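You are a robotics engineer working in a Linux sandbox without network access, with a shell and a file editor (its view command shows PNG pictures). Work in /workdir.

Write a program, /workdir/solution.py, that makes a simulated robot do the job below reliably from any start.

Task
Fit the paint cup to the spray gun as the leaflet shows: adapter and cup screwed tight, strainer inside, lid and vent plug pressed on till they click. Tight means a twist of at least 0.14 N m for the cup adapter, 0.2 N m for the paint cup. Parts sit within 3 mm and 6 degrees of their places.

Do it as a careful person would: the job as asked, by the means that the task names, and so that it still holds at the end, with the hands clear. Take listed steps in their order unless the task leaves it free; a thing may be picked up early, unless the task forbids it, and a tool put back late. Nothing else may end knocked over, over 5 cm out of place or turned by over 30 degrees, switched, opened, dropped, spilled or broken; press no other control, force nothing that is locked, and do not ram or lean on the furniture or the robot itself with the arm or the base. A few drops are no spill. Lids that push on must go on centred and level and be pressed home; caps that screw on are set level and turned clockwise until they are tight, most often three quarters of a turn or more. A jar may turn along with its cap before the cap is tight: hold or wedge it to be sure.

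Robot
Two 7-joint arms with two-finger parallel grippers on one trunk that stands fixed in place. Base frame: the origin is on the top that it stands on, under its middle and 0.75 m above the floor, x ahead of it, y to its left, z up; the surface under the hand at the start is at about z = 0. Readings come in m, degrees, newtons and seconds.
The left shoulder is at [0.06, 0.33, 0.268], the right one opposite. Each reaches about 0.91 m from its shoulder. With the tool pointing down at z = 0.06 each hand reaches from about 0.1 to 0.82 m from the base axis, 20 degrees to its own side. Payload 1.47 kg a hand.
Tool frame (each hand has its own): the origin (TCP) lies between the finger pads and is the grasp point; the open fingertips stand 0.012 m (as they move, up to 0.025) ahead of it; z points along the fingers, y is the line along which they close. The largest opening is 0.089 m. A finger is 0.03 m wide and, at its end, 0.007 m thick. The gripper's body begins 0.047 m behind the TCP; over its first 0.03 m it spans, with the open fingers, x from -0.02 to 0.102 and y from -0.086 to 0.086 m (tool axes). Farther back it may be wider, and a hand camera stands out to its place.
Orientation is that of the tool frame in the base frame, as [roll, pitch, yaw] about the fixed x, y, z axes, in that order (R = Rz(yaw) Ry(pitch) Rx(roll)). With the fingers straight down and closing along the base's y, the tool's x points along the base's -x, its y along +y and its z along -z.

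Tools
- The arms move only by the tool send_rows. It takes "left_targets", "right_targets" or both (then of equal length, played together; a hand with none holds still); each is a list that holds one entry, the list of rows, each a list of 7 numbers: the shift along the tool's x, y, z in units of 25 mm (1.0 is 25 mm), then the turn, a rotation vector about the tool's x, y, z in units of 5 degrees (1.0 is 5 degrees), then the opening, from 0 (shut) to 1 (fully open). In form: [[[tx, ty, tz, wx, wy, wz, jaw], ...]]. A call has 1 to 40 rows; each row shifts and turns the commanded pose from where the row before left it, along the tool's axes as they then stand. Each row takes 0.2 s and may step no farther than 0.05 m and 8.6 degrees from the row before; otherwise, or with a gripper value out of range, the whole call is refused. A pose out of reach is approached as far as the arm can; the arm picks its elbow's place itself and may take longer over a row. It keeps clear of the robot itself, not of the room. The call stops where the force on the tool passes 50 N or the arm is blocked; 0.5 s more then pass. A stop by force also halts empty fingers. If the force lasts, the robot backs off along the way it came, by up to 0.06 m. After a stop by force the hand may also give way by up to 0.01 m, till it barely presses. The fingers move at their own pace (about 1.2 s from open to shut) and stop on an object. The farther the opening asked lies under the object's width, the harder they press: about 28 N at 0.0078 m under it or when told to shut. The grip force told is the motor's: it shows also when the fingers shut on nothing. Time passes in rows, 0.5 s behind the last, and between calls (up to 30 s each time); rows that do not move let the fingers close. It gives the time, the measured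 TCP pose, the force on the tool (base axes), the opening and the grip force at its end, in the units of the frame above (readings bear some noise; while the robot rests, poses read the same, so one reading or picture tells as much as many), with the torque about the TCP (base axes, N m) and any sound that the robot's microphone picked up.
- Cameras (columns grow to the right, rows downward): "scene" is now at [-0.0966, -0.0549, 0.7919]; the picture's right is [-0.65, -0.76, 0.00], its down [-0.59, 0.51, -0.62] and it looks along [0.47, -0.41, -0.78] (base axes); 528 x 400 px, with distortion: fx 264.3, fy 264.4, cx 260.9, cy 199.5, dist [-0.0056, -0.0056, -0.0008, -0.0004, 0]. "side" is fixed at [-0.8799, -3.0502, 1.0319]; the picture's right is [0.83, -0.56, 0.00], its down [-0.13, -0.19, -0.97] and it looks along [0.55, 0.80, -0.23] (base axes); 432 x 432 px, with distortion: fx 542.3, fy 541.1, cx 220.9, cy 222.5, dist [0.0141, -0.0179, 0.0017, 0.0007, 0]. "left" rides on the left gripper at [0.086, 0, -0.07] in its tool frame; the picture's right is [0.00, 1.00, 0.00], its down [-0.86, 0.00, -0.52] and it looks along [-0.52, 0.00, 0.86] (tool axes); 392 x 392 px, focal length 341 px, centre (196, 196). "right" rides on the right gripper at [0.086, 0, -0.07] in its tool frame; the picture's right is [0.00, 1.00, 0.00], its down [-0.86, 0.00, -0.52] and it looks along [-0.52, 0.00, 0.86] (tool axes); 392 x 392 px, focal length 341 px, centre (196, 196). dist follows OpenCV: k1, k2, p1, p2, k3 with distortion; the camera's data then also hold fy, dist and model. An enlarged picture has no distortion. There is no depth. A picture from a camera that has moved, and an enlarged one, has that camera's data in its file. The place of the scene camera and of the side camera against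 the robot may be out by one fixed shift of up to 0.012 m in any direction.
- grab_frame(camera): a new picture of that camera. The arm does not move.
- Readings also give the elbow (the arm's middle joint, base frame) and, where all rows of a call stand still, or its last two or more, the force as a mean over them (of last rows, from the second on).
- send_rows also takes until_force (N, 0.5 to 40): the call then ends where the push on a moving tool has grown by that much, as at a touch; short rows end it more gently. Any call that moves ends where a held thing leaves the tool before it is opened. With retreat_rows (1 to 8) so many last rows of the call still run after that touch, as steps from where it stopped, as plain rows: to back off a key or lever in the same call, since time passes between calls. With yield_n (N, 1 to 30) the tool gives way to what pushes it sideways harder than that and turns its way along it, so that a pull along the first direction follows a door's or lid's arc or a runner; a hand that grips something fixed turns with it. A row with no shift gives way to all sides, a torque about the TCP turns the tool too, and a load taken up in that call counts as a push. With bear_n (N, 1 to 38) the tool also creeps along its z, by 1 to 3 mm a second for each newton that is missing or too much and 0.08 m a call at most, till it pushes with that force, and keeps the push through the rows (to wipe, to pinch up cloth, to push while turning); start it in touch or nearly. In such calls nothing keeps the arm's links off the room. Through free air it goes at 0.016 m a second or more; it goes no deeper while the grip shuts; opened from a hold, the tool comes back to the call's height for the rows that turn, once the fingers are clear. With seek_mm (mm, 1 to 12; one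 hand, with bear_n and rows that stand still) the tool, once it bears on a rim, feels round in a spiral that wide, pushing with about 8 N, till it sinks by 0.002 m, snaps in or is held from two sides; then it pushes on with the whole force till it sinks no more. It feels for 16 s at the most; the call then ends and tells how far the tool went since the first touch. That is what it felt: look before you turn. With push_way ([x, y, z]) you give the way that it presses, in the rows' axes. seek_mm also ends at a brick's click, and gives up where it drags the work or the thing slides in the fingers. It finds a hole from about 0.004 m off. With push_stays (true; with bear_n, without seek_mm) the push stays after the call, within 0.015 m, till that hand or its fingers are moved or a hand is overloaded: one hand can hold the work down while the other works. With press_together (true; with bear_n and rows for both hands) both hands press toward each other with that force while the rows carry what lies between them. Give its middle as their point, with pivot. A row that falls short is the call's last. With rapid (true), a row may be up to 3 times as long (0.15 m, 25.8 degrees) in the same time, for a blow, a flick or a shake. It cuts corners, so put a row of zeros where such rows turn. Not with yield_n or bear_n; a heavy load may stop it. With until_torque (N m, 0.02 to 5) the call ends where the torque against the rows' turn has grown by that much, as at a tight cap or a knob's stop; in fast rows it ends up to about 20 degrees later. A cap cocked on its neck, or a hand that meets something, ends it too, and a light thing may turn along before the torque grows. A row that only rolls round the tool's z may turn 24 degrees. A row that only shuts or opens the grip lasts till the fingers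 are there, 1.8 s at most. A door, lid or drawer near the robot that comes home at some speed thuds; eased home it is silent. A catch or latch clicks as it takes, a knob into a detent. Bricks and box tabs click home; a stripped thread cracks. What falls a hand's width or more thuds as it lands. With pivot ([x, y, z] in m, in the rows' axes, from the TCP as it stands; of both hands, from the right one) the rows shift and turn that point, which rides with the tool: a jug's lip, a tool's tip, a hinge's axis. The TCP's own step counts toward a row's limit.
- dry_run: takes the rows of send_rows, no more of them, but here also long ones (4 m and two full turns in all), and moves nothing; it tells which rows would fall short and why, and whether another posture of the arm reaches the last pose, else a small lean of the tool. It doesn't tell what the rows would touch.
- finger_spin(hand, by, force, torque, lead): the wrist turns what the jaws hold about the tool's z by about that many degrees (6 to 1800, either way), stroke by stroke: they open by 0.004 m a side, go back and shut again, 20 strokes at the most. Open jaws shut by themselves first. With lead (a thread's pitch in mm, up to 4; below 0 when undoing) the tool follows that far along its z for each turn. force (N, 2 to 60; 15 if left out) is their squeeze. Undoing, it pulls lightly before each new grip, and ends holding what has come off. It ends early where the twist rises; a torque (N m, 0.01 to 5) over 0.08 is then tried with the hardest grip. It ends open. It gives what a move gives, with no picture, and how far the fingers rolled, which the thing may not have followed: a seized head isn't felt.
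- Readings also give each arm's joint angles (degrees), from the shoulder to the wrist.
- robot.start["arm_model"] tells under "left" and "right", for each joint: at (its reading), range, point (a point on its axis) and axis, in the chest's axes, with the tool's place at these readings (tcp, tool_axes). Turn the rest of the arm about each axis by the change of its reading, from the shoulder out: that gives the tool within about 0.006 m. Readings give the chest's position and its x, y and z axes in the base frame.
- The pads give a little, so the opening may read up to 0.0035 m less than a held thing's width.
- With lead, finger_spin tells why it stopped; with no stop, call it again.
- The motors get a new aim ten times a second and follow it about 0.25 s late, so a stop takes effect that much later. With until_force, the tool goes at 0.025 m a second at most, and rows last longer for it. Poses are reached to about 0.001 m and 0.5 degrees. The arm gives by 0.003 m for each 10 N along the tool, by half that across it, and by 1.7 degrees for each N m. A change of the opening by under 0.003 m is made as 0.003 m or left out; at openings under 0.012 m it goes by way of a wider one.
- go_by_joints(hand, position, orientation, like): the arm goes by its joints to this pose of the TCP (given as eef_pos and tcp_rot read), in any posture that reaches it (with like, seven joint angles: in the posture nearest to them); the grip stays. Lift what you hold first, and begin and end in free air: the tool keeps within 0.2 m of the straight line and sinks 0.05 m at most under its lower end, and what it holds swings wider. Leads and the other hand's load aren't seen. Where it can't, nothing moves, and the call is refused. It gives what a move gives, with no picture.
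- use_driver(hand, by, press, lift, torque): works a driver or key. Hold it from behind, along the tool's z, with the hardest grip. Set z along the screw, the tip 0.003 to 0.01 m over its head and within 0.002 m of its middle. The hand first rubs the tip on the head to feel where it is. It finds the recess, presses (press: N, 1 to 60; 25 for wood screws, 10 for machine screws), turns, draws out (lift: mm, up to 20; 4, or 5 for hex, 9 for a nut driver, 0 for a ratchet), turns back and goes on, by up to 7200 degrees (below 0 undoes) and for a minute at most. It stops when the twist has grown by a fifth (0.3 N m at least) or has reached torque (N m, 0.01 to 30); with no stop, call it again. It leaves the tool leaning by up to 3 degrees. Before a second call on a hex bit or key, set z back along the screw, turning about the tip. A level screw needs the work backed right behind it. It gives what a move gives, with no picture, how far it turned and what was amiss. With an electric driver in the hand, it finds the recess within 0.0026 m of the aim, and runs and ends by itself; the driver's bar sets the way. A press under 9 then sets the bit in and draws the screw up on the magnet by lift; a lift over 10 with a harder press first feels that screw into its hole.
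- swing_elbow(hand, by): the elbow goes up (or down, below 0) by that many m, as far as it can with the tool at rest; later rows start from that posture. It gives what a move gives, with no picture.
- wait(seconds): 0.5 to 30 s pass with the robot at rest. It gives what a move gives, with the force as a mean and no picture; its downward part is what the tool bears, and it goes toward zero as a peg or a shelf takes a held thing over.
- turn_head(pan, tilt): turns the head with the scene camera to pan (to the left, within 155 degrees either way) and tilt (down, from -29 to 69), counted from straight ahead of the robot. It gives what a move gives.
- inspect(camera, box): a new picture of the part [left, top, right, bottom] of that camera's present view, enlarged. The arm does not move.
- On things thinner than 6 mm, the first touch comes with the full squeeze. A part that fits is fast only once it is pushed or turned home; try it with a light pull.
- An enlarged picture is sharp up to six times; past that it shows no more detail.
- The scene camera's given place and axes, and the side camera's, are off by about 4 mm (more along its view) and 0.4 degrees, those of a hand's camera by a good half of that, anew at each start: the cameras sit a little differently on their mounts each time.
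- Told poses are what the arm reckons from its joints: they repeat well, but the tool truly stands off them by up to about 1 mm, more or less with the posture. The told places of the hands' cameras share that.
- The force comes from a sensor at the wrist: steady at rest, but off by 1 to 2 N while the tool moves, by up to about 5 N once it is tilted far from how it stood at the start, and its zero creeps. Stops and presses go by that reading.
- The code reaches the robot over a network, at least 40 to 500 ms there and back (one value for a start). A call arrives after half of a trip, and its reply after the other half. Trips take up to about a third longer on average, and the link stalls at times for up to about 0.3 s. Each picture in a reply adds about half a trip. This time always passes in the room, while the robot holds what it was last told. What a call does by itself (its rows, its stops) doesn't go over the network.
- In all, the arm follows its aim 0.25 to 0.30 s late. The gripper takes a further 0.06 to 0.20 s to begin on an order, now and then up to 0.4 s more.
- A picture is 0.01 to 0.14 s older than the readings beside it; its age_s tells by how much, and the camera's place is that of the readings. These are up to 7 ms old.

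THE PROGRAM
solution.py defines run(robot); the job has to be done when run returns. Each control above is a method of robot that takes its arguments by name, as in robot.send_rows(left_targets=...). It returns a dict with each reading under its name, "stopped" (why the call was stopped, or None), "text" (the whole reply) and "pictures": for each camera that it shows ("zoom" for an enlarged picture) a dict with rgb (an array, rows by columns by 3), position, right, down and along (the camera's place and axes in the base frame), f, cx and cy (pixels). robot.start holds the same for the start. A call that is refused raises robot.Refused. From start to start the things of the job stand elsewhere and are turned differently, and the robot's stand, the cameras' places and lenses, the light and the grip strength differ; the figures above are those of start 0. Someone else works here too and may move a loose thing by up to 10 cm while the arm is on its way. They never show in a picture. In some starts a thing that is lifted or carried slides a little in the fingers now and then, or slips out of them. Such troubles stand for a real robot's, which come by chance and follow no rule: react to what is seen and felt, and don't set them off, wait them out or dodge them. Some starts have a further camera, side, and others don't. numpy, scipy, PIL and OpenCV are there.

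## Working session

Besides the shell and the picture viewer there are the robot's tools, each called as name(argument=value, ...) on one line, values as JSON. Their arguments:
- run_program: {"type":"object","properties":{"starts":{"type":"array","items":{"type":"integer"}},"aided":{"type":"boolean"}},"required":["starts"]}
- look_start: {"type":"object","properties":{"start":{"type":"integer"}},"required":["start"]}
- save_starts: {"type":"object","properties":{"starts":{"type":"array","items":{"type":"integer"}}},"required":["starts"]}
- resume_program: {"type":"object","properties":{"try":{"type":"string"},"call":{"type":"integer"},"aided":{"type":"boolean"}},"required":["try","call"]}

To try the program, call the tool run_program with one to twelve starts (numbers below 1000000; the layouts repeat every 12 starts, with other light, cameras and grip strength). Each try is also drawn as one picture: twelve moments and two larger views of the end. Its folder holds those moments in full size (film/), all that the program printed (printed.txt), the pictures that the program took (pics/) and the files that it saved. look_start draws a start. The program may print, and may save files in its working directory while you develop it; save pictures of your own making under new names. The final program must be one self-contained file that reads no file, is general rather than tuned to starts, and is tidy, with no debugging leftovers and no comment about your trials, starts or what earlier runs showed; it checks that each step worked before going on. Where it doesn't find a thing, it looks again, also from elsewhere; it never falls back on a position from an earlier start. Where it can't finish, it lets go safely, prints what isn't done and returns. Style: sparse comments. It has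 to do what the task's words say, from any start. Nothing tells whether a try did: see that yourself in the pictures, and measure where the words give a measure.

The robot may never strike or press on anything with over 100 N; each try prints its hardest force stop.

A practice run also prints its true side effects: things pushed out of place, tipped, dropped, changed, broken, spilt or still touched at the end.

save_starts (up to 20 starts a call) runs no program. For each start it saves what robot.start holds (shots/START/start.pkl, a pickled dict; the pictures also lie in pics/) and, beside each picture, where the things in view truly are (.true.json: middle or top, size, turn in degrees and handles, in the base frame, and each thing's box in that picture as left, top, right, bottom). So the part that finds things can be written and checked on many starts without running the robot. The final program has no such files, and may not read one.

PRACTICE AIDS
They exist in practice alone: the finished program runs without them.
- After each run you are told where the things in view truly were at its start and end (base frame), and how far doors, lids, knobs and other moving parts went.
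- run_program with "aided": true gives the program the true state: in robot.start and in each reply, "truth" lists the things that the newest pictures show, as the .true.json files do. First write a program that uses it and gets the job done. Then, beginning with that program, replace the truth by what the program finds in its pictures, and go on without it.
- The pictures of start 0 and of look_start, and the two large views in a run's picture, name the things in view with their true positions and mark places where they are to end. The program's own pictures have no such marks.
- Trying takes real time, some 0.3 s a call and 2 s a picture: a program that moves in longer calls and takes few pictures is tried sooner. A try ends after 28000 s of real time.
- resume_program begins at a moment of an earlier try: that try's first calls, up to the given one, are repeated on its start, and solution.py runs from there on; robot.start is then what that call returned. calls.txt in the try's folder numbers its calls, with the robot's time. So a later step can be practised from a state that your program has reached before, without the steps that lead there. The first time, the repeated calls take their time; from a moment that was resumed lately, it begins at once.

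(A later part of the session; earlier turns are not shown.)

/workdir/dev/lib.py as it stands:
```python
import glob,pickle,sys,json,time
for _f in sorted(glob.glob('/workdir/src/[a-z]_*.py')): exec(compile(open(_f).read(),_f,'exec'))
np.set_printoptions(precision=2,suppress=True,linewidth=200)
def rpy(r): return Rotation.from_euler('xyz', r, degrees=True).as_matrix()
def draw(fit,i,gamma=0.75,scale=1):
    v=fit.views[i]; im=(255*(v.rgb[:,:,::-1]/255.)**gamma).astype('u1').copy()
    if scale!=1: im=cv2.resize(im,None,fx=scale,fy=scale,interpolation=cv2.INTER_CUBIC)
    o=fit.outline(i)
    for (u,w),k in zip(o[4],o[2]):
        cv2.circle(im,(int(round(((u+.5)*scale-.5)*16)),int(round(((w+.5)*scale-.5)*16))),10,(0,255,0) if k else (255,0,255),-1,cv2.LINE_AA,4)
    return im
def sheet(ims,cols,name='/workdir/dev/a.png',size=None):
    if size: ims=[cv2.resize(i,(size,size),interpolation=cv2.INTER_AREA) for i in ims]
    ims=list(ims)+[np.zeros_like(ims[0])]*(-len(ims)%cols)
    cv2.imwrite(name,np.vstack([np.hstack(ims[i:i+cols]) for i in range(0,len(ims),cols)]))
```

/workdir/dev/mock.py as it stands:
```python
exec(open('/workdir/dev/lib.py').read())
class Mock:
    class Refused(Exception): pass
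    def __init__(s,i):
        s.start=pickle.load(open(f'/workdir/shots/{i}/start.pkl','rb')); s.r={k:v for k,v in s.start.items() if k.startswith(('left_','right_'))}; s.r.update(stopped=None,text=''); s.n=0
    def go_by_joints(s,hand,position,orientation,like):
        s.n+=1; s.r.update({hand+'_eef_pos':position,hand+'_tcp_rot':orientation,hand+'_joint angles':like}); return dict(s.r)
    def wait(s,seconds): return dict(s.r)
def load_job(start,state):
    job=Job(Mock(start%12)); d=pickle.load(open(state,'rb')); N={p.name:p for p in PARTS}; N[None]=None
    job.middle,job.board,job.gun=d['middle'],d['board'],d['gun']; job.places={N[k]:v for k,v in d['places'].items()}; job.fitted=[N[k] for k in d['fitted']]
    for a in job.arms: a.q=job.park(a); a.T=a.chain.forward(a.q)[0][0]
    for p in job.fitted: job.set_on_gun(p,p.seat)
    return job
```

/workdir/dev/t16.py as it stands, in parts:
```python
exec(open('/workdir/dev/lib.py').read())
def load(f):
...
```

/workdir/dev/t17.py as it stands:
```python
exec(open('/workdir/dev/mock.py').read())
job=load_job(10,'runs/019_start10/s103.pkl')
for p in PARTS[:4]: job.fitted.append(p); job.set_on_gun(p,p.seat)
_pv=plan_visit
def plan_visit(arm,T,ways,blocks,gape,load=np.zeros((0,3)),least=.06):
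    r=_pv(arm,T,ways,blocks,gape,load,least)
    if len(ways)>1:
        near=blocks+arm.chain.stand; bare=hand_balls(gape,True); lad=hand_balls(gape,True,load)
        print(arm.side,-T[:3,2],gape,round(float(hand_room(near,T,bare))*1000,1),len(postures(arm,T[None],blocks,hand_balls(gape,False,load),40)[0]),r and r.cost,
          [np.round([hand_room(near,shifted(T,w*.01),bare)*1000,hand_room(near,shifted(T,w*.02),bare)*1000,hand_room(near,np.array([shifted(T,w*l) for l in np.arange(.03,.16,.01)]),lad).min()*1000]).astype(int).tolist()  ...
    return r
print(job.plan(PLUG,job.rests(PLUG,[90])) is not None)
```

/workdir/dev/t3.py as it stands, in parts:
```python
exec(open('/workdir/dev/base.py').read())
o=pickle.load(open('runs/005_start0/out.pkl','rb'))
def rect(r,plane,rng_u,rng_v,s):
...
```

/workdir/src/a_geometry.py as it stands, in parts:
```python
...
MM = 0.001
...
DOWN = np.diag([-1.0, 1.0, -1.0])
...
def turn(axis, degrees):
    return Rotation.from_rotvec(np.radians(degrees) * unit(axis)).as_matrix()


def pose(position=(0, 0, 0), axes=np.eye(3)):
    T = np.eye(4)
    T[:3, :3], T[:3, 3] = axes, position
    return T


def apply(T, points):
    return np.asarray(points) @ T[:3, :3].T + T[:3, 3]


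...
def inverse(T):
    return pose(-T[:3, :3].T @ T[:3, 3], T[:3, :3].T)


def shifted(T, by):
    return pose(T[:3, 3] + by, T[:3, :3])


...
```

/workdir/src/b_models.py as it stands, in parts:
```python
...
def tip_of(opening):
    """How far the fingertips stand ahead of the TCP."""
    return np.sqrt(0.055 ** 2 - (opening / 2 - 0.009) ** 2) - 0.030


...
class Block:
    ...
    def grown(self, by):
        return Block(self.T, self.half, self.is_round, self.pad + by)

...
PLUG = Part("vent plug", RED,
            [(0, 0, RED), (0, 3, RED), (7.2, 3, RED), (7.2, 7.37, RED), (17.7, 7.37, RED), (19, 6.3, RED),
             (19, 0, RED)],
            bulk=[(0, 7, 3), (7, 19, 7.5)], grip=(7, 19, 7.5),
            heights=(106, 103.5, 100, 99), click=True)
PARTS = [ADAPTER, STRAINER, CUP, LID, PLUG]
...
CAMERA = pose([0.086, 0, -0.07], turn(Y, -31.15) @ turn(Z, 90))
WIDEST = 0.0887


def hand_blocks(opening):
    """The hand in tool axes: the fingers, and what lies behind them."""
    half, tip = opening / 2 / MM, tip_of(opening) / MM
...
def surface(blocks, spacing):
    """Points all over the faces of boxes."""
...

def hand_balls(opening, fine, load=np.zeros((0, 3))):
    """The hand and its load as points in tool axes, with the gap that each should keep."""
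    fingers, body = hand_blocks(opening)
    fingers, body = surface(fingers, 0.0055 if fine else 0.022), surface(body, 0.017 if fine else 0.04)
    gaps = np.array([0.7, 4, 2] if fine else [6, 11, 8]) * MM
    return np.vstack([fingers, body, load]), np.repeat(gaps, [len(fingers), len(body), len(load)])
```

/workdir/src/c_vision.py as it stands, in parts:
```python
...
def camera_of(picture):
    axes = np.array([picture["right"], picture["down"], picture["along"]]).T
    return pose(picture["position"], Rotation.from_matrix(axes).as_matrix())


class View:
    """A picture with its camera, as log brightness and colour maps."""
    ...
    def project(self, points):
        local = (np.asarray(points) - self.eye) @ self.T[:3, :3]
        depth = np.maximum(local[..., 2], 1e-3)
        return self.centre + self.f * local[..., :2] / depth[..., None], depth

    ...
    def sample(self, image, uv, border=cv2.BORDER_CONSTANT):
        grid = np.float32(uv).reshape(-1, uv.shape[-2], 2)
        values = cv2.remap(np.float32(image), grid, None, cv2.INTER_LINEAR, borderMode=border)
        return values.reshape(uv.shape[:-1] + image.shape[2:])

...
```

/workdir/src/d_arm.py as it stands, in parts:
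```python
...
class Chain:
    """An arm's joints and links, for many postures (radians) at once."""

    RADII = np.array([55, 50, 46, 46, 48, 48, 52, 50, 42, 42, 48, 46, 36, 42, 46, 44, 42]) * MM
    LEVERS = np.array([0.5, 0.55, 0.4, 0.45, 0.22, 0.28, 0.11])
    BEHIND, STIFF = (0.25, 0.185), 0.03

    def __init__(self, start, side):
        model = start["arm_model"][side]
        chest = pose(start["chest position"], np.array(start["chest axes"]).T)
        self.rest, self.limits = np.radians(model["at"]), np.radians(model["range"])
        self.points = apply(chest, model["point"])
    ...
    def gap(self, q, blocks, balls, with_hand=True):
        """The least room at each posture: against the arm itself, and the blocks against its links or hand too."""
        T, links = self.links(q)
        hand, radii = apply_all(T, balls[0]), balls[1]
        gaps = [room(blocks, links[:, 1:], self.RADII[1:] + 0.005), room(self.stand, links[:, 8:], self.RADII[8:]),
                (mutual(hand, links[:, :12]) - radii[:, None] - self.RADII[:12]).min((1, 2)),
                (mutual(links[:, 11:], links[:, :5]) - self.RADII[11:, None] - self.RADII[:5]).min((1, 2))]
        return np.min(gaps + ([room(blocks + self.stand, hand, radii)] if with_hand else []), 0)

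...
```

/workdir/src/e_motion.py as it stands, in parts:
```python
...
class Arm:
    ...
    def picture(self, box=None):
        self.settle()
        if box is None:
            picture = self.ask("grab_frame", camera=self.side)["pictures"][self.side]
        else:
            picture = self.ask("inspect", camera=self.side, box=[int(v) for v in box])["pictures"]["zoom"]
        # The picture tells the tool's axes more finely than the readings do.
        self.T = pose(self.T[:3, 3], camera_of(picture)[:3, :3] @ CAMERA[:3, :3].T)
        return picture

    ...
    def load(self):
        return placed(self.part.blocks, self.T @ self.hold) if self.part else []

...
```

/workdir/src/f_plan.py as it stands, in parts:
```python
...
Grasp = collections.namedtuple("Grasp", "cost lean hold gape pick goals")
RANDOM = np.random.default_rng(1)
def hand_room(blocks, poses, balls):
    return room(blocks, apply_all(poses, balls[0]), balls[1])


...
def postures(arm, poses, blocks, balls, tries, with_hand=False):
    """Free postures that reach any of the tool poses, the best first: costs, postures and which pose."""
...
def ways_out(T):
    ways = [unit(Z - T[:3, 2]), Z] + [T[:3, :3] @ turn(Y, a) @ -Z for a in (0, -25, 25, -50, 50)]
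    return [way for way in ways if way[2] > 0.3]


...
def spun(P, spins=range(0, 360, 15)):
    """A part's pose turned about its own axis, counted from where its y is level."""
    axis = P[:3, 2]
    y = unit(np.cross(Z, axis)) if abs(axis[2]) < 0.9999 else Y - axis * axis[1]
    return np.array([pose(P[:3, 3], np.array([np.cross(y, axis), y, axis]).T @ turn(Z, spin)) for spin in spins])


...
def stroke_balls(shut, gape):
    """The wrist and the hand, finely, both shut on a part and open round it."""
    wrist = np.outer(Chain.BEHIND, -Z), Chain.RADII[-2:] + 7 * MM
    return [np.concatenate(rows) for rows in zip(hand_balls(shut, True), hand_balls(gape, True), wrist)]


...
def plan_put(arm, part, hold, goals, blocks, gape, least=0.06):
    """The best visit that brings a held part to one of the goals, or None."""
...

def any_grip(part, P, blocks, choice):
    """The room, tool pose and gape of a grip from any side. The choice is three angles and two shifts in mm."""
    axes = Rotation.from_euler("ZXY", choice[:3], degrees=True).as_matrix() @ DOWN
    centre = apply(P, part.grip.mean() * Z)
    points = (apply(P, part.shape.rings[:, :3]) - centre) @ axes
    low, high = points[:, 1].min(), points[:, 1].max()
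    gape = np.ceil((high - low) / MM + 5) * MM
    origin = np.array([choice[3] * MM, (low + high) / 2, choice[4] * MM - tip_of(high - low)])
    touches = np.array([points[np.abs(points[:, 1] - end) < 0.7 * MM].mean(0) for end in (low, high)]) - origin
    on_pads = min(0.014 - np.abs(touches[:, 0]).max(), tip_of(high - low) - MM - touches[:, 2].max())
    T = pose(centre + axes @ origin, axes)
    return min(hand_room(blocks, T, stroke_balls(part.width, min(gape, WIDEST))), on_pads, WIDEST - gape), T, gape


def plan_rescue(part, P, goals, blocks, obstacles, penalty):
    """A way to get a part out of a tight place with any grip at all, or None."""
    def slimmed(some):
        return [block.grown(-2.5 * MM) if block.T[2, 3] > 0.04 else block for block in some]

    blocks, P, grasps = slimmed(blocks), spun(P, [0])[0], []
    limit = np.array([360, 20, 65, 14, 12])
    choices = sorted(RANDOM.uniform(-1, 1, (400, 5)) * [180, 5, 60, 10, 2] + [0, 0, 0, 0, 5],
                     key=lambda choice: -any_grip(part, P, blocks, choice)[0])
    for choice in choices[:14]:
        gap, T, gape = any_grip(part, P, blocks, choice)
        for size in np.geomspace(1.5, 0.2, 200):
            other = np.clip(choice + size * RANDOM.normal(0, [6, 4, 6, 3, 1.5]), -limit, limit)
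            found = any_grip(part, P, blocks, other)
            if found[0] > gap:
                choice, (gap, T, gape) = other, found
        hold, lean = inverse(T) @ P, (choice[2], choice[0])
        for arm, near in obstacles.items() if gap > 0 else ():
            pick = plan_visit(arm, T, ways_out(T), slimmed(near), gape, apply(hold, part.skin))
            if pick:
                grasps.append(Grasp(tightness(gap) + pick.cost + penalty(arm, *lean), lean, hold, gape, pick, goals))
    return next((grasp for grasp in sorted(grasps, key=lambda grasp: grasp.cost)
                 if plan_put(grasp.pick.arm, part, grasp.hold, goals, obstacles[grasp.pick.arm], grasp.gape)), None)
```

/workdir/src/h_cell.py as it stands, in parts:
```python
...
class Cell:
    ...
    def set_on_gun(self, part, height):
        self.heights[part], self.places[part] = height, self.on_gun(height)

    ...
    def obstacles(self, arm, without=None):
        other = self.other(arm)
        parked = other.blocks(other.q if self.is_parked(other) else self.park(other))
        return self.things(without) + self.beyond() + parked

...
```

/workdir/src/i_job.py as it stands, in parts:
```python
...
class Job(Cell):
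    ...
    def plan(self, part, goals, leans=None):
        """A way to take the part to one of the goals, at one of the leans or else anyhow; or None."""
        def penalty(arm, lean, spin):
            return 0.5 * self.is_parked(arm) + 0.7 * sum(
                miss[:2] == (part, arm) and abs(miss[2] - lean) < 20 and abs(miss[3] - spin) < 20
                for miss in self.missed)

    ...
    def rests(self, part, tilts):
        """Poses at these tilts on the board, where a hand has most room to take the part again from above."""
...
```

View /workdir/dev/a.png

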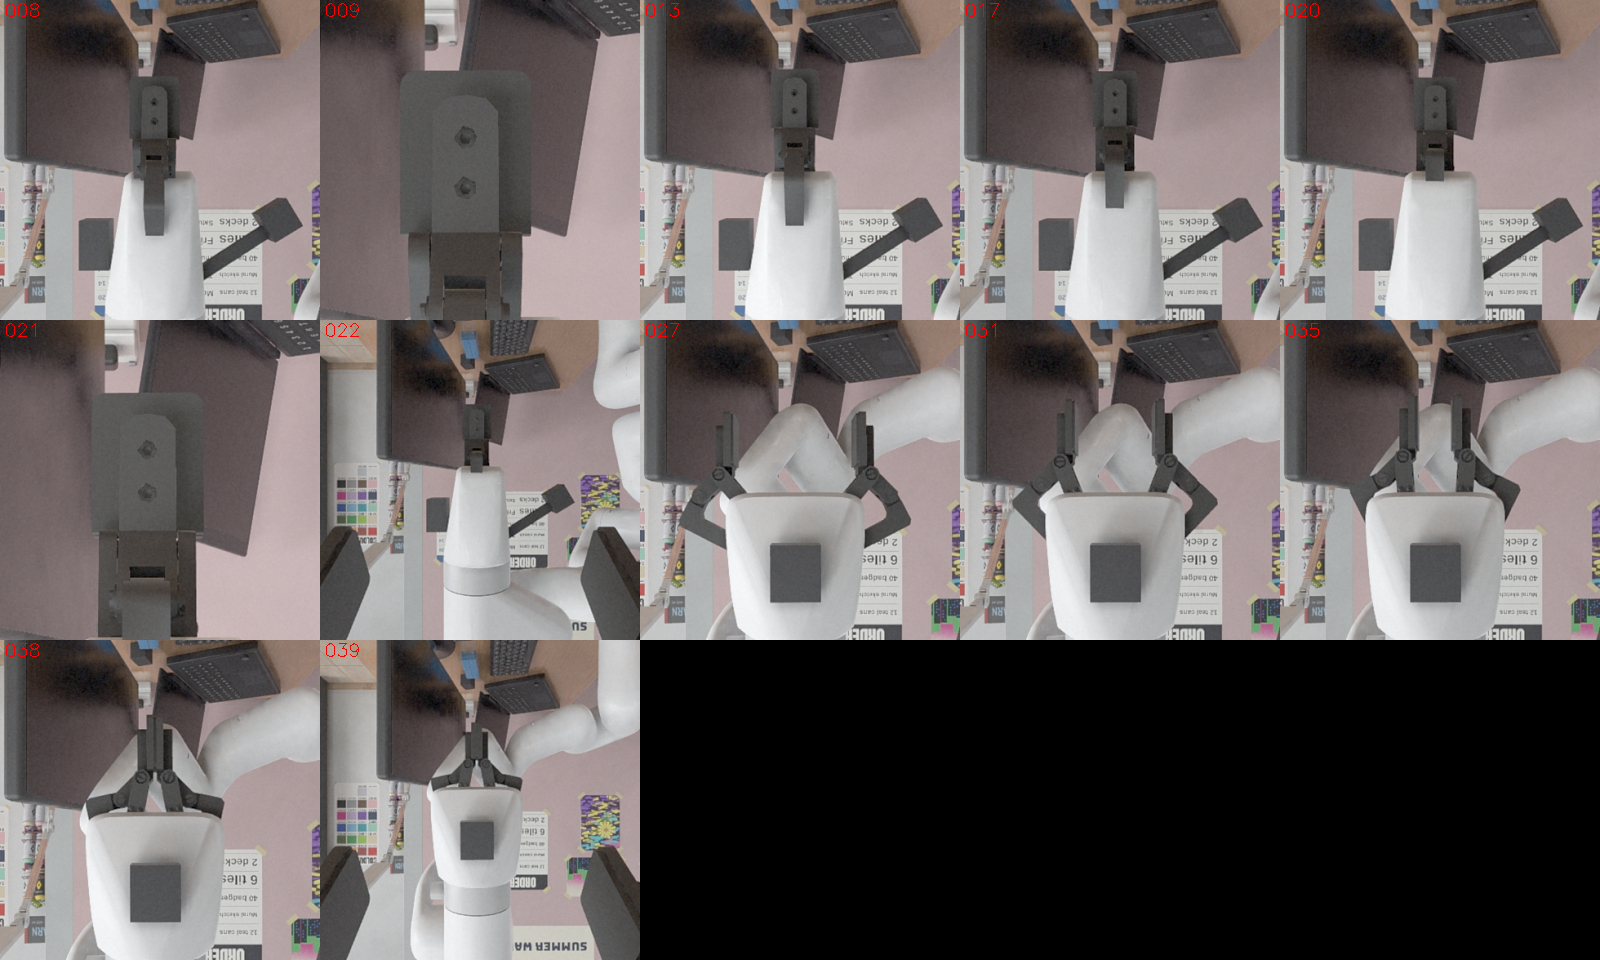

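```bash
cd /workdir && cat > dev/t19.py <<'E'
exec(open('/workdir/dev/lib.py').read())
out=pickle.load(open('runs/005_start0/out.pkl','rb'))
ims=[]
for name,r in out:
    if name not in ((0,.28),(90,.28),(90,'all'),(90,.65)): continue
    pic=r['pictures']['zoom']; v=View(pic,camera_of(pic)); T=pose([.35,.1,.4],turn(Z,-name[0])@DOWN)
    s=3; u,z=np.meshgrid(np.arange(-90*s,90*s)/s*MM,np.arange(30*s,-270*s,-1)/s*MM)
    P=np.dstack([u,0*u,z] if name[0]==0 else [0*u,u,z])
    im=v.sample(pic['rgb'],v.project(apply(T,P))[0]); im=(255*(im[:,:,::-1]/255.)**.8).astype('u1').copy()
    for k in range(-80,81,20): cv2.line(im,((k+90)*s,0),((k+90)*s,900),(0,0,255),1); cv2.putText(im,str(k),((k+90)*s+2,12),0,.4,(0,0,255))
    for k in range(20,-270,-20): cv2.line(im,(0,(30-k)*s),(540,(30-k)*s),(255,0,0),1); cv2.putText(im,str(k),(0,(30-k)*s-2),0,.4,(255,0,0))
    ims.append(im); print(name,apply(inverse(T),v.eye))
cv2.imwrite('dev/a.png',np.hstack([ims[0],ims[2],ims[3]]))
E
python dev/t19.py
```

```text
(0, 0.28) [-0.   -0.32 -0.06]
(90, 0.65) [-0.32  0.   -0.06]
(90, 0.28) [-0.32  0.   -0.06]
(90, 'all') [-0.32  0.   -0.06]
```

View /workdir/dev/a.png

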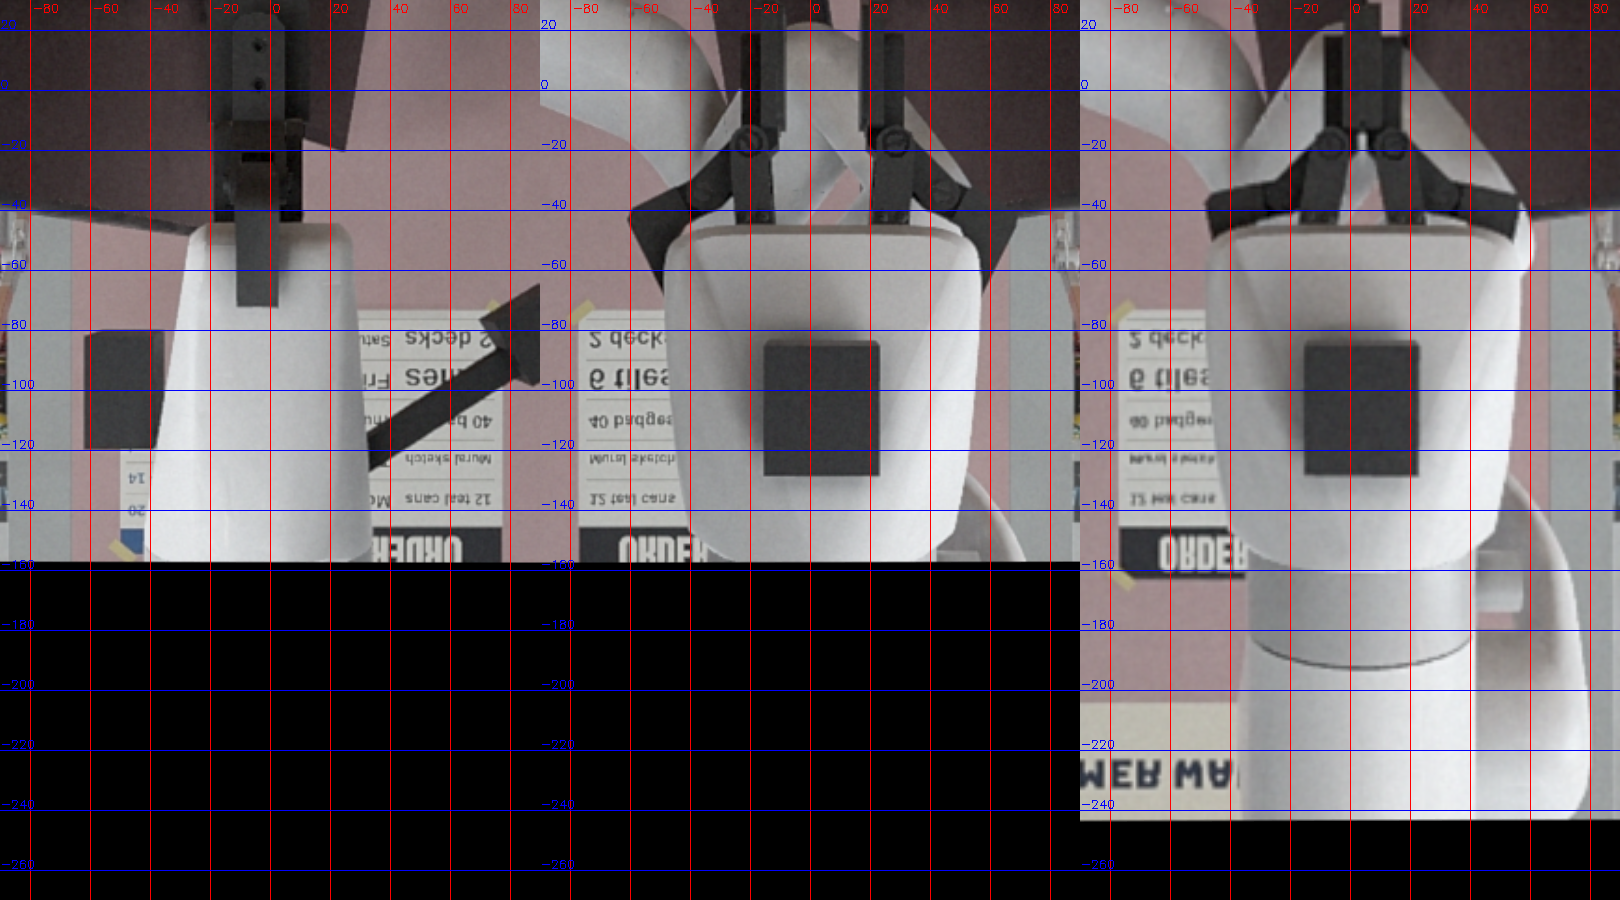

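```bash
cd /workdir && python - <<'E'
def sub(f,a,b):
    s=open(f).read(); assert s.count(a)==1,(f,a,s.count(a)); open(f,'w').write(s.replace(a,b))
def cut(f,a,b,new):
    s=open(f).read(); i=s.index(a); j=s.index(b,i) if b else len(s); open(f,'w').write(s[:i]+new+s[j:])
sub('src/b_models.py','''WIDEST = 0.0887
''','''WIDEST = 0.0887
# Sections of the gripper's body: distance behind the TCP, half thickness, half width, squareness.
HOUSING = np.array([(47, 20, 50, 6), (62, 23, 53, 5), (85, 27, 53, 3.5), (120, 33, 49, 2.5), (150, 38, 44, 2.2),
                    (170, 39, 39, 2)])
''')
cut('src/b_models.py','def hand_balls(',None,'''def housing(opening, spacing):
    """Points all over the gripper's body and knuckles."""
    back = np.linspace(47, 170, 2 + int(123 * MM / spacing))[:, None]
    a, b, n = (np.interp(back, HOUSING[:, 0], HOUSING[:, k]) for k in (1, 2, 3))
    around = np.linspace(0, 2 * np.pi, 4 * int(0.1 / spacing), endpoint=False)
    x, y = np.cos(around), np.sin(around)
    size = (np.abs(x) ** n + np.abs(y) ** n) ** (-1 / n)
    rings = np.dstack([a * size * x, b * size * y, -back + 0 * x])
    half, tip, share = opening / 2 / MM, tip_of(opening) / MM, opening / WIDEST
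    bends = [(half + 13, tip - 40), (half + 32, tip - 55), (53 + 35 * share ** 0.8, -36 - 30 * share ** 1.25),
             (53, -52 - 36 * share ** 0.6)]
    knuckles = [(x, side * y, z) for start, end in zip(bends, bends[1:]) for x in (-8, 8) for side in (-1, 1)
                for y, z in np.linspace(start, end, 2 + int(0.04 / spacing))]
    return np.vstack([*rings, rings[0] * [0.4, 0.4, 1], knuckles]) * MM


def hand_balls(opening, fine, load=np.zeros((0, 3))):
    """The hand and its load as points in tool axes, with the gap that each should keep."""
    fingers, body = hand_blocks(opening)
    fingers, spacing = surface(fingers, 0.0055 if fine else 0.022), 0.011 if fine else 0.025
    body = np.vstack([housing(opening, spacing), surface(body[3:], spacing)])
    gaps = np.array([0.7, 3.5, 2] if fine else [6, 11, 8]) * MM
    return np.vstack([fingers, body, load]), np.repeat(gaps, [len(fingers), len(body), len(load)])


''')
sub('src/d_arm.py','36, 42, 46, 44, 42]','36, 42, 46, 42, 39]')
sub('src/f_plan.py','Chain.RADII[-2:] + 7 * MM','Chain.RADII[-2:] + 5 * MM')
sub('src/d_arm.py','self.RADII[1:] + 0.005)','self.RADII[1:] + 3 * MM)')
E
cat >> dev/t19.py <<'E'
for im,(k,w) in zip((ims[0],ims[2],ims[1]),((0,.025),(1,.025),(1,.058))):
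    p=hand_balls(w,True)[0]; d=.32/(.32+p[:,1-k]); u=(p[:,k]*d*1000+(4 if k else -4)+90)*3; z=(30-((p[:,2]+.06)*d-.06)*1000)*3
    for a,b in zip(u,z): cv2.circle(im,(int(a),int(b)),1,(0,255,0),-1)
print(len(p),len(hand_balls(w,False)[0]))
cv2.imwrite('dev/a.png',np.hstack([ims[0],ims[2],ims[1]])[:620])
E
python dev/t19.py | tail -1; python dev/t17.py | cut -c1-190
```

```text
1638 320
right [-0.06 -0.07  1.  ] 0.024 0.8 18 None [[3, 4, -8], [2, 4, -10], [3, 5, -4], [4, 11, -2], [-1, -2, -9], [2, 5, -13], [-3, -7, -13]]
left [-0.06 -0.07  1.  ] 0.024 0.8 7 None [[3, 4, -8], [2, 4, -10], [3, 5, -4], [4, 11, -2], [-1, -2, -9], [2, 5, -13], [-3, -7, -13]]
right [ 0.13 -0.66  0.74] 0.024 0.2 1 None [[1, 0, -12], [2, 1, -15], [0, -1, -13], [1, 0, -10], [0, -4, -13], [2, 2, -10]]
left [ 0.13 -0.66  0.74] 0.024 0.2 7 None [[1, 0, -12], [2, 1, -15], [0, -1, -13], [1, 0, -10], [0, -4, -13], [2, 2, -10]]
right [ 0.1  -0.41  0.91] 0.025 0.2 4 None [[1, 0, -9], [1, 1, -18], [0, -1, -13], [1, -1, -13], [0, 0, -26], [3, 1, -15]]
left [ 0.1  -0.41  0.91] 0.025 0.2 2 None [[1, 0, -9], [1, 1, -18], [0, -1, -13], [1, -1, -13], [0, 0, -26], [3, 1, -15]]
right [-0.01 -0.79  0.61] 0.026000000000000002 0.7 0 None [[1, 1, 0], [1, 1, 0], [1, 0, -27], [1, 0, -1], [1, 0, -3]]
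left [-0.01 -0.79  0.61] 0.026000000000000002 0.7 5 None [[1, 1, -3], [1, 1, 0], [1, 0, -24], [1, 0, -5], [1, 0, -3]]
right [ 0.06 -0.5   0.86] 0.025 0.2 2 None [[3, 2, -7], [3, 3, -15], [2, 2, -10], [3, 1, -8], [3, 2, -13], [3, 2, -12]]
left [ 0.06 -0.5   0.86] 0.025 0.2 2 None [[3, 2, -7], [3, 3, -15], [2, 2, -10], [3, 1, -8], [3, 2, -13], [3, 2, -12]]
right [ 0.12 -0.36  0.93] 0.024 0.0 16 None [[1, 1, -15], [2, 2, -16], [1, -1, -13], [2, 1, -19], [0, -2, -13], [3, 2, -7], [0, -3, -13]]
left [ 0.12 -0.36  0.93] 0.024 0.0 4 None [[1, 1, -15], [2, 2, -16], [1, -1, -13], [2, 1, -19], [0, -2, -13], [3, 2, -7], [0, -3, -13]]
right [ 0.16 -0.48  0.86] 0.023 0.2 12 None [[0, -1, -14], [1, 1, -14], [-1, -2, -13], [1, 1, -12], [-2, -5, -13], [2, 4, -10]]
left [ 0.16 -0.48  0.86] 0.023 0.2 1 None [[0, -1, -14], [1, 1, -14], [-1, -2, -13], [1, 1, -12], [-2, -5, -13], [2, 4, -10]]
right [ 0.13 -0.54  0.83] 0.024 0.4 6 None [[2, 1, -9], [3, 3, -15], [2, 0, -12], [3, 2, -13], [1, -1, -13], [4, 5, -7]]
left [ 0.13 -0.54  0.83] 0.024 0.4 2 None [[2, 1, -9], [3, 3, -15], [2, 0, -12], [3, 2, -13], [1, -1, -13], [4, 5, -7]]
right [-0.08 -0.62  0.78] 0.027 0.3 3 None [[4, 5, 5], [1, 3, 3], [5, 5, 6], [5, 10, -11], [2, 1, -11], [0, -3, -26]]
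left [-0.08 -0.62  0.78] 0.027 0.3 14 None [[4, 5, 5], [1, 3, 3], [5, 5, -9], [5, 10, -13], [2, 1, -11], [0, -3, -26]]
right [ 0.11 -0.51  0.86] 0.023 0.2 3 None [[5, 5, -7], [6, 6, -14], [5, 3, -11], [3, 1, -13], [6, 6, -7], [5, 6, -10]]
left [ 0.11 -0.51  0.86] 0.023 0.2 5 None [[5, 5, -7], [6, 6, -14], [5, 3, -11], [3, 1, -13], [6, 6, -7], [5, 6, -10]]
right [-0.01 -0.73  0.69] 0.026000000000000002 0.8 0 None [[1, 1, 0], [2, 2, -1], [1, 0, 0], [1, 1, -2], [1, 1, -43], [2, 3, -9]]
left [-0.01 -0.73  0.69] 0.026000000000000002 0.8 10 None [[1, 1, 0], [2, 2, -1], [1, 0, -21], [1, 1, -2], [1, 1, -40], [2, 3, -9]]
False
```

View /workdir/dev/a.png

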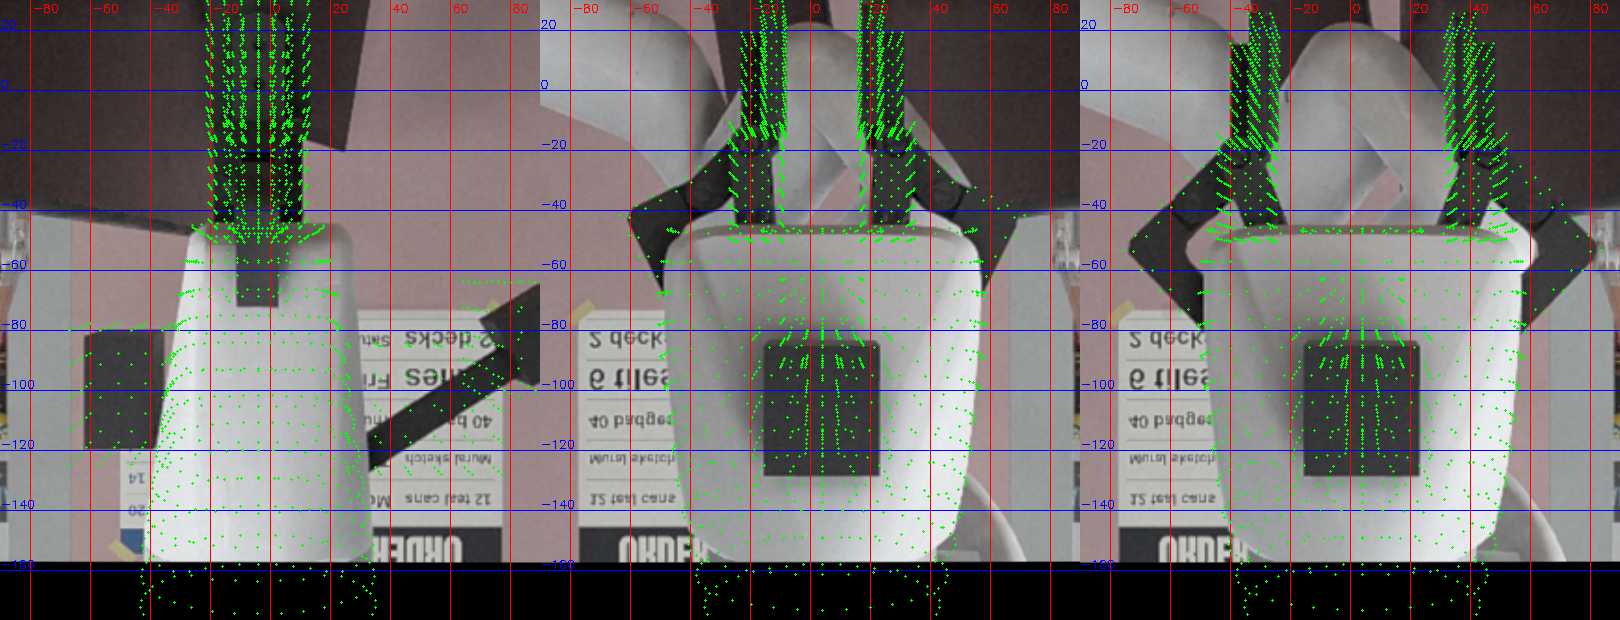

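```bash
cd /workdir && python - <<'E'
def cut(f,a,b,new):
    s=open(f).read(); i=s.index(a); j=s.index(b,i) if b else len(s); open(f,'w').write(s[:i]+new+s[j:])
cut('src/f_plan.py','def any_grip(',None,'''def any_grip(part, P, blocks, choice):
    """The cost, tool pose, way out and gape of a grip from any side.

    The choice is three angles of the tool, two shifts of the pads in mm, and two angles of the way.
    """
    axes = Rotation.from_euler("ZXY", choice[:3], degrees=True).as_matrix() @ DOWN
    centre = apply(P, part.grip.mean() * Z)
    points = (apply(P, part.shape.rings[:, :3]) - centre) @ axes
    low, high = points[:, 1].min(), points[:, 1].max()
    gape, tip = np.ceil((high - low) / MM + 5) * MM, tip_of(high - low)
    origin = np.array([choice[3] * MM, (low + high) / 2, choice[4] * MM - tip])
    touches = np.array([points[np.abs(points[:, 1] - end) < 0.7 * MM].mean(0) for end in (low, high)]) - origin
    T, way = pose(centre + axes @ origin, axes), axes @ turn(X, choice[5]) @ turn(Y, choice[6]) @ -Z
    balls, radii = stroke_balls(part.width, min(gape, WIDEST))
    path = np.array([shifted(T, length * way) for length in (0.015, 0.04, 0.07, 0.11, 0.16)])
    behind = radii > MM
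    gaps = [0.015 - np.abs(touches[:, 0]).max(), tip - 0.5 * MM - touches[:, 2].max(), WIDEST + MM - gape,
            hand_room(blocks, T, (balls[~behind], radii[~behind])), 0.05 * (way[2] - 0.3),
            hand_room(blocks, T, (balls[behind], radii[behind])) / 2,
            *(hand_room(blocks, path, (balls[::-5], radii[::-5])) - [2 * MM, 3 * MM, 4 * MM, 6 * MM, 0.012]) / 2]
    return np.exp(-np.array(gaps) / (1.5 * MM)).sum(), T, way, gape


def plan_rescue(part, P, goals, blocks, obstacles, penalty):
    """A way to get a part out of a tight place with any grip at all, or None."""
    def slimmed(some):
        return [block.grown(-1.5 * MM) if block.T[2, 3] > 0.04 else block for block in some]

    blocks, P, grasps = slimmed(blocks), spun(P, [0])[0], []
    limit = np.array([360, 20, 65, 14, 12, 30, 60])
    choices = sorted(RANDOM.uniform(-1, 1, (300, 7)) * [180, 5, 60, 10, 1, 5, 20] + [0, 0, 0, 0, 4, 0, 0],
                     key=lambda choice: any_grip(part, P, blocks, choice)[0])
    for choice in choices[:20]:
        best = any_grip(part, P, blocks, choice)
        for size in np.geomspace(1.5, 0.25, 250):
            change = size * RANDOM.normal(0, [8, 4, 8, 4, 1.5, 6, 12]) * (RANDOM.random(7) < 0.5)
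            other = np.clip(choice + change, -limit, limit)
            found = any_grip(part, P, blocks, other)
            if found[0] < best[0]:
                choice, best = other, found
        cost, T, way, gape = best
        hold, lean = inverse(T) @ P, (choice[2], choice[0])
        for arm, near in obstacles.items() if cost < 4 else ():
            pick = plan_visit(arm, T, [way] + ways_out(T), slimmed(near), gape, apply(hold, part.skin))
            if pick and plan_put(arm, part, hold, goals, near, gape):
                grasps.append(Grasp(2 * cost + pick.cost + penalty(arm, *lean), lean, hold, gape, pick, goals))
        if len(grasps) > 3:
            break
    return min(grasps, key=lambda grasp: grasp.cost, default=None)


''')
E
cat > dev/t17.py <<'E'
exec(open('/workdir/dev/mock.py').read())
job=load_job(10,'runs/019_start10/s103.pkl')
for p in PARTS[:4]: job.fitted.append(p); job.set_on_gun(p,p.seat)
_pv=plan_visit
def plan_visit(arm,T,ways,blocks,gape,load=np.zeros((0,3)),least=.06):
    r=_pv(arm,T,ways,blocks,gape,load,least)
    if len(ways)>1:
        near=blocks+arm.chain.stand; bare=hand_balls(gape,True); lad=hand_balls(gape,True,load); w=ways[0]
        co=hand_balls(gape,False,load); c,q,_=postures(arm,T[None],blocks,co,40)
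        print(arm.side,-T[:3,2],T[:3,0],'way',w,round(gape*1000),round(float(hand_room(near,T,bare))*1000,1),len(c),r and round(r.cost,2),
          np.round([hand_room(near,shifted(T,w*.01),bare)*1000,hand_room(near,shifted(T,w*.02),bare)*1000,hand_room(near,np.array([shifted(T,w*l) for l in np.arange(.03,.16,.01)]),lad).min()*1000]), (hand_room(near,np.array([shifted(T,w*l) for l in np.arange(.06,.25,.04)]),co)*1000).round())
    return r
t=time.time();g=job.plan(PLUG,job.rests(PLUG,[90])); print(g and (g.cost,g.pick.arm.side,g.lean),time.time()-t)
E
python dev/t17.py | cut -c1-190
```

```text
right [ 0.07 -0.27  0.96] [ 0.31 -0.91 -0.27] way [-0.34 -0.38  0.86] 23 -0.2 13 None [ 8. 11. 13.] [10. 21. 35. 41. 42.]
left [ 0.07 -0.27  0.96] [ 0.31 -0.91 -0.27] way [-0.34 -0.38  0.86] 23 -0.2 3 None [ 8. 11. 13.] [10. 21. 32.  6. -3.]
right [-0.11 -0.62  0.78] [-0.21 -0.75 -0.63] way [-0.42 -0.48  0.77] 27 0.3 0 None [ 8. 13. 12.] [ 7. 25. 23. 17. 21.]
left [-0.11 -0.62  0.78] [-0.21 -0.75 -0.63] way [-0.42 -0.48  0.77] 27 0.3 9 1.5 [ 8. 13. 12.] [ 7. 25. 13.  9. 15.]
right [-0.08 -0.56  0.82] [-0.27 -0.78 -0.56] way [-0.33 -0.51  0.8 ] 27 0.0 4 None [ 6.  9. 12.] [ 7. 27. 18.  7. 11.]
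left [-0.08 -0.56  0.82] [-0.27 -0.78 -0.56] way [-0.33 -0.51  0.8 ] 27 0.0 16 None [ 6.  9. 12.] [ 7. 27. 14.  7.  5.]
right [ 0.01 -0.15  0.99] [-0.1   0.98  0.15] way [-0.34 -0.71  0.62] 25 0.4 23 None [ 6. 10. 11.] [10. 24. 39. 32. 17.]
left [ 0.01 -0.15  0.99] [-0.1   0.98  0.15] way [-0.34 -0.71  0.62] 25 0.4 2 2.33 [ 6. 10. 11.] [ 10.  24.  33.   2. -20.]
right [-0.17 -0.74  0.65] [0.25 0.61 0.75] way [-0.5  -0.43  0.75] 27 0.2 0 None [ 7. 16.  8.] [ 3. 21. 34. 44. 50.]
left [-0.17 -0.74  0.65] [0.25 0.61 0.75] way [-0.5  -0.43  0.75] 27 0.2 8 None [ 7. 16.  8.] [ 3. 21. 14. 10. 19.]
right [-0.1  -0.65  0.76] [-0.47 -0.64 -0.61] way [-0.44 -0.61  0.66] 27 -0.3 2 None [ 6. 13. 16.] [12. 33. 21. 21. 21.]
left [-0.1  -0.65  0.76] [-0.47 -0.64 -0.61] way [-0.44 -0.61  0.66] 27 -0.3 11 None [ 6. 13. -2.] [ 12.  27.  -4. -18. -16.]
right [-0.16 -0.7   0.7 ] [0.37 0.61 0.7 ] way [-0.12 -0.53  0.84] 27 0.0 2 None [ 8. 11. 12.] [ 5. 16. 25. 14. 20.]
left [-0.16 -0.7   0.7 ] [0.37 0.61 0.7 ] way [-0.12 -0.53  0.84] 27 0.0 5 None [  8.  11. -11.] [  5.  16. -12. -29. -31.]
right [-0.1  -0.56  0.82] [-0.2  -0.8  -0.57] way [-0.37 -0.49  0.79] 27 0.1 4 None [ 8. 12. 11.] [ 6. 24. 20. 10. 15.]
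left [-0.1  -0.56  0.82] [-0.2  -0.8  -0.57] way [-0.37 -0.49  0.79] 27 0.1 9 None [ 8. 12. 11.] [ 6. 24. 20. 12. 11.]
right [ 0.06 -0.32  0.95] [-0.25  0.91  0.32] way [-0.27 -0.37  0.89] 24 -0.3 10 None [ 8. 10. 12.] [ 7. 17. 27. 36. 41.]
left [ 0.06 -0.32  0.95] [-0.25  0.91  0.32] way [-0.27 -0.37  0.89] 24 -0.3 1 None [ 8. 10. 12.] [ 7. 17. 27. 36. 41.]
right [-0.05 -0.1   0.99] [ 0.31 -0.95 -0.08] way [-0.25 -0.42  0.87] 23 1.1 15 1.61 [ 6. 12. 16.] [ 9. 20. 29. 46. 50.]
left [-0.05 -0.1   0.99] [ 0.31 -0.95 -0.08] way [-0.25 -0.42  0.87] 23 1.1 8 1.07 [ 6. 12. 16.] [ 9. 20. 27.  9. -3.]
(np.float64(4.8494092791417955), 'left', (np.float64(-4.7650224273419886), np.float64(107.66429329838238))) 20.46255898475647
```

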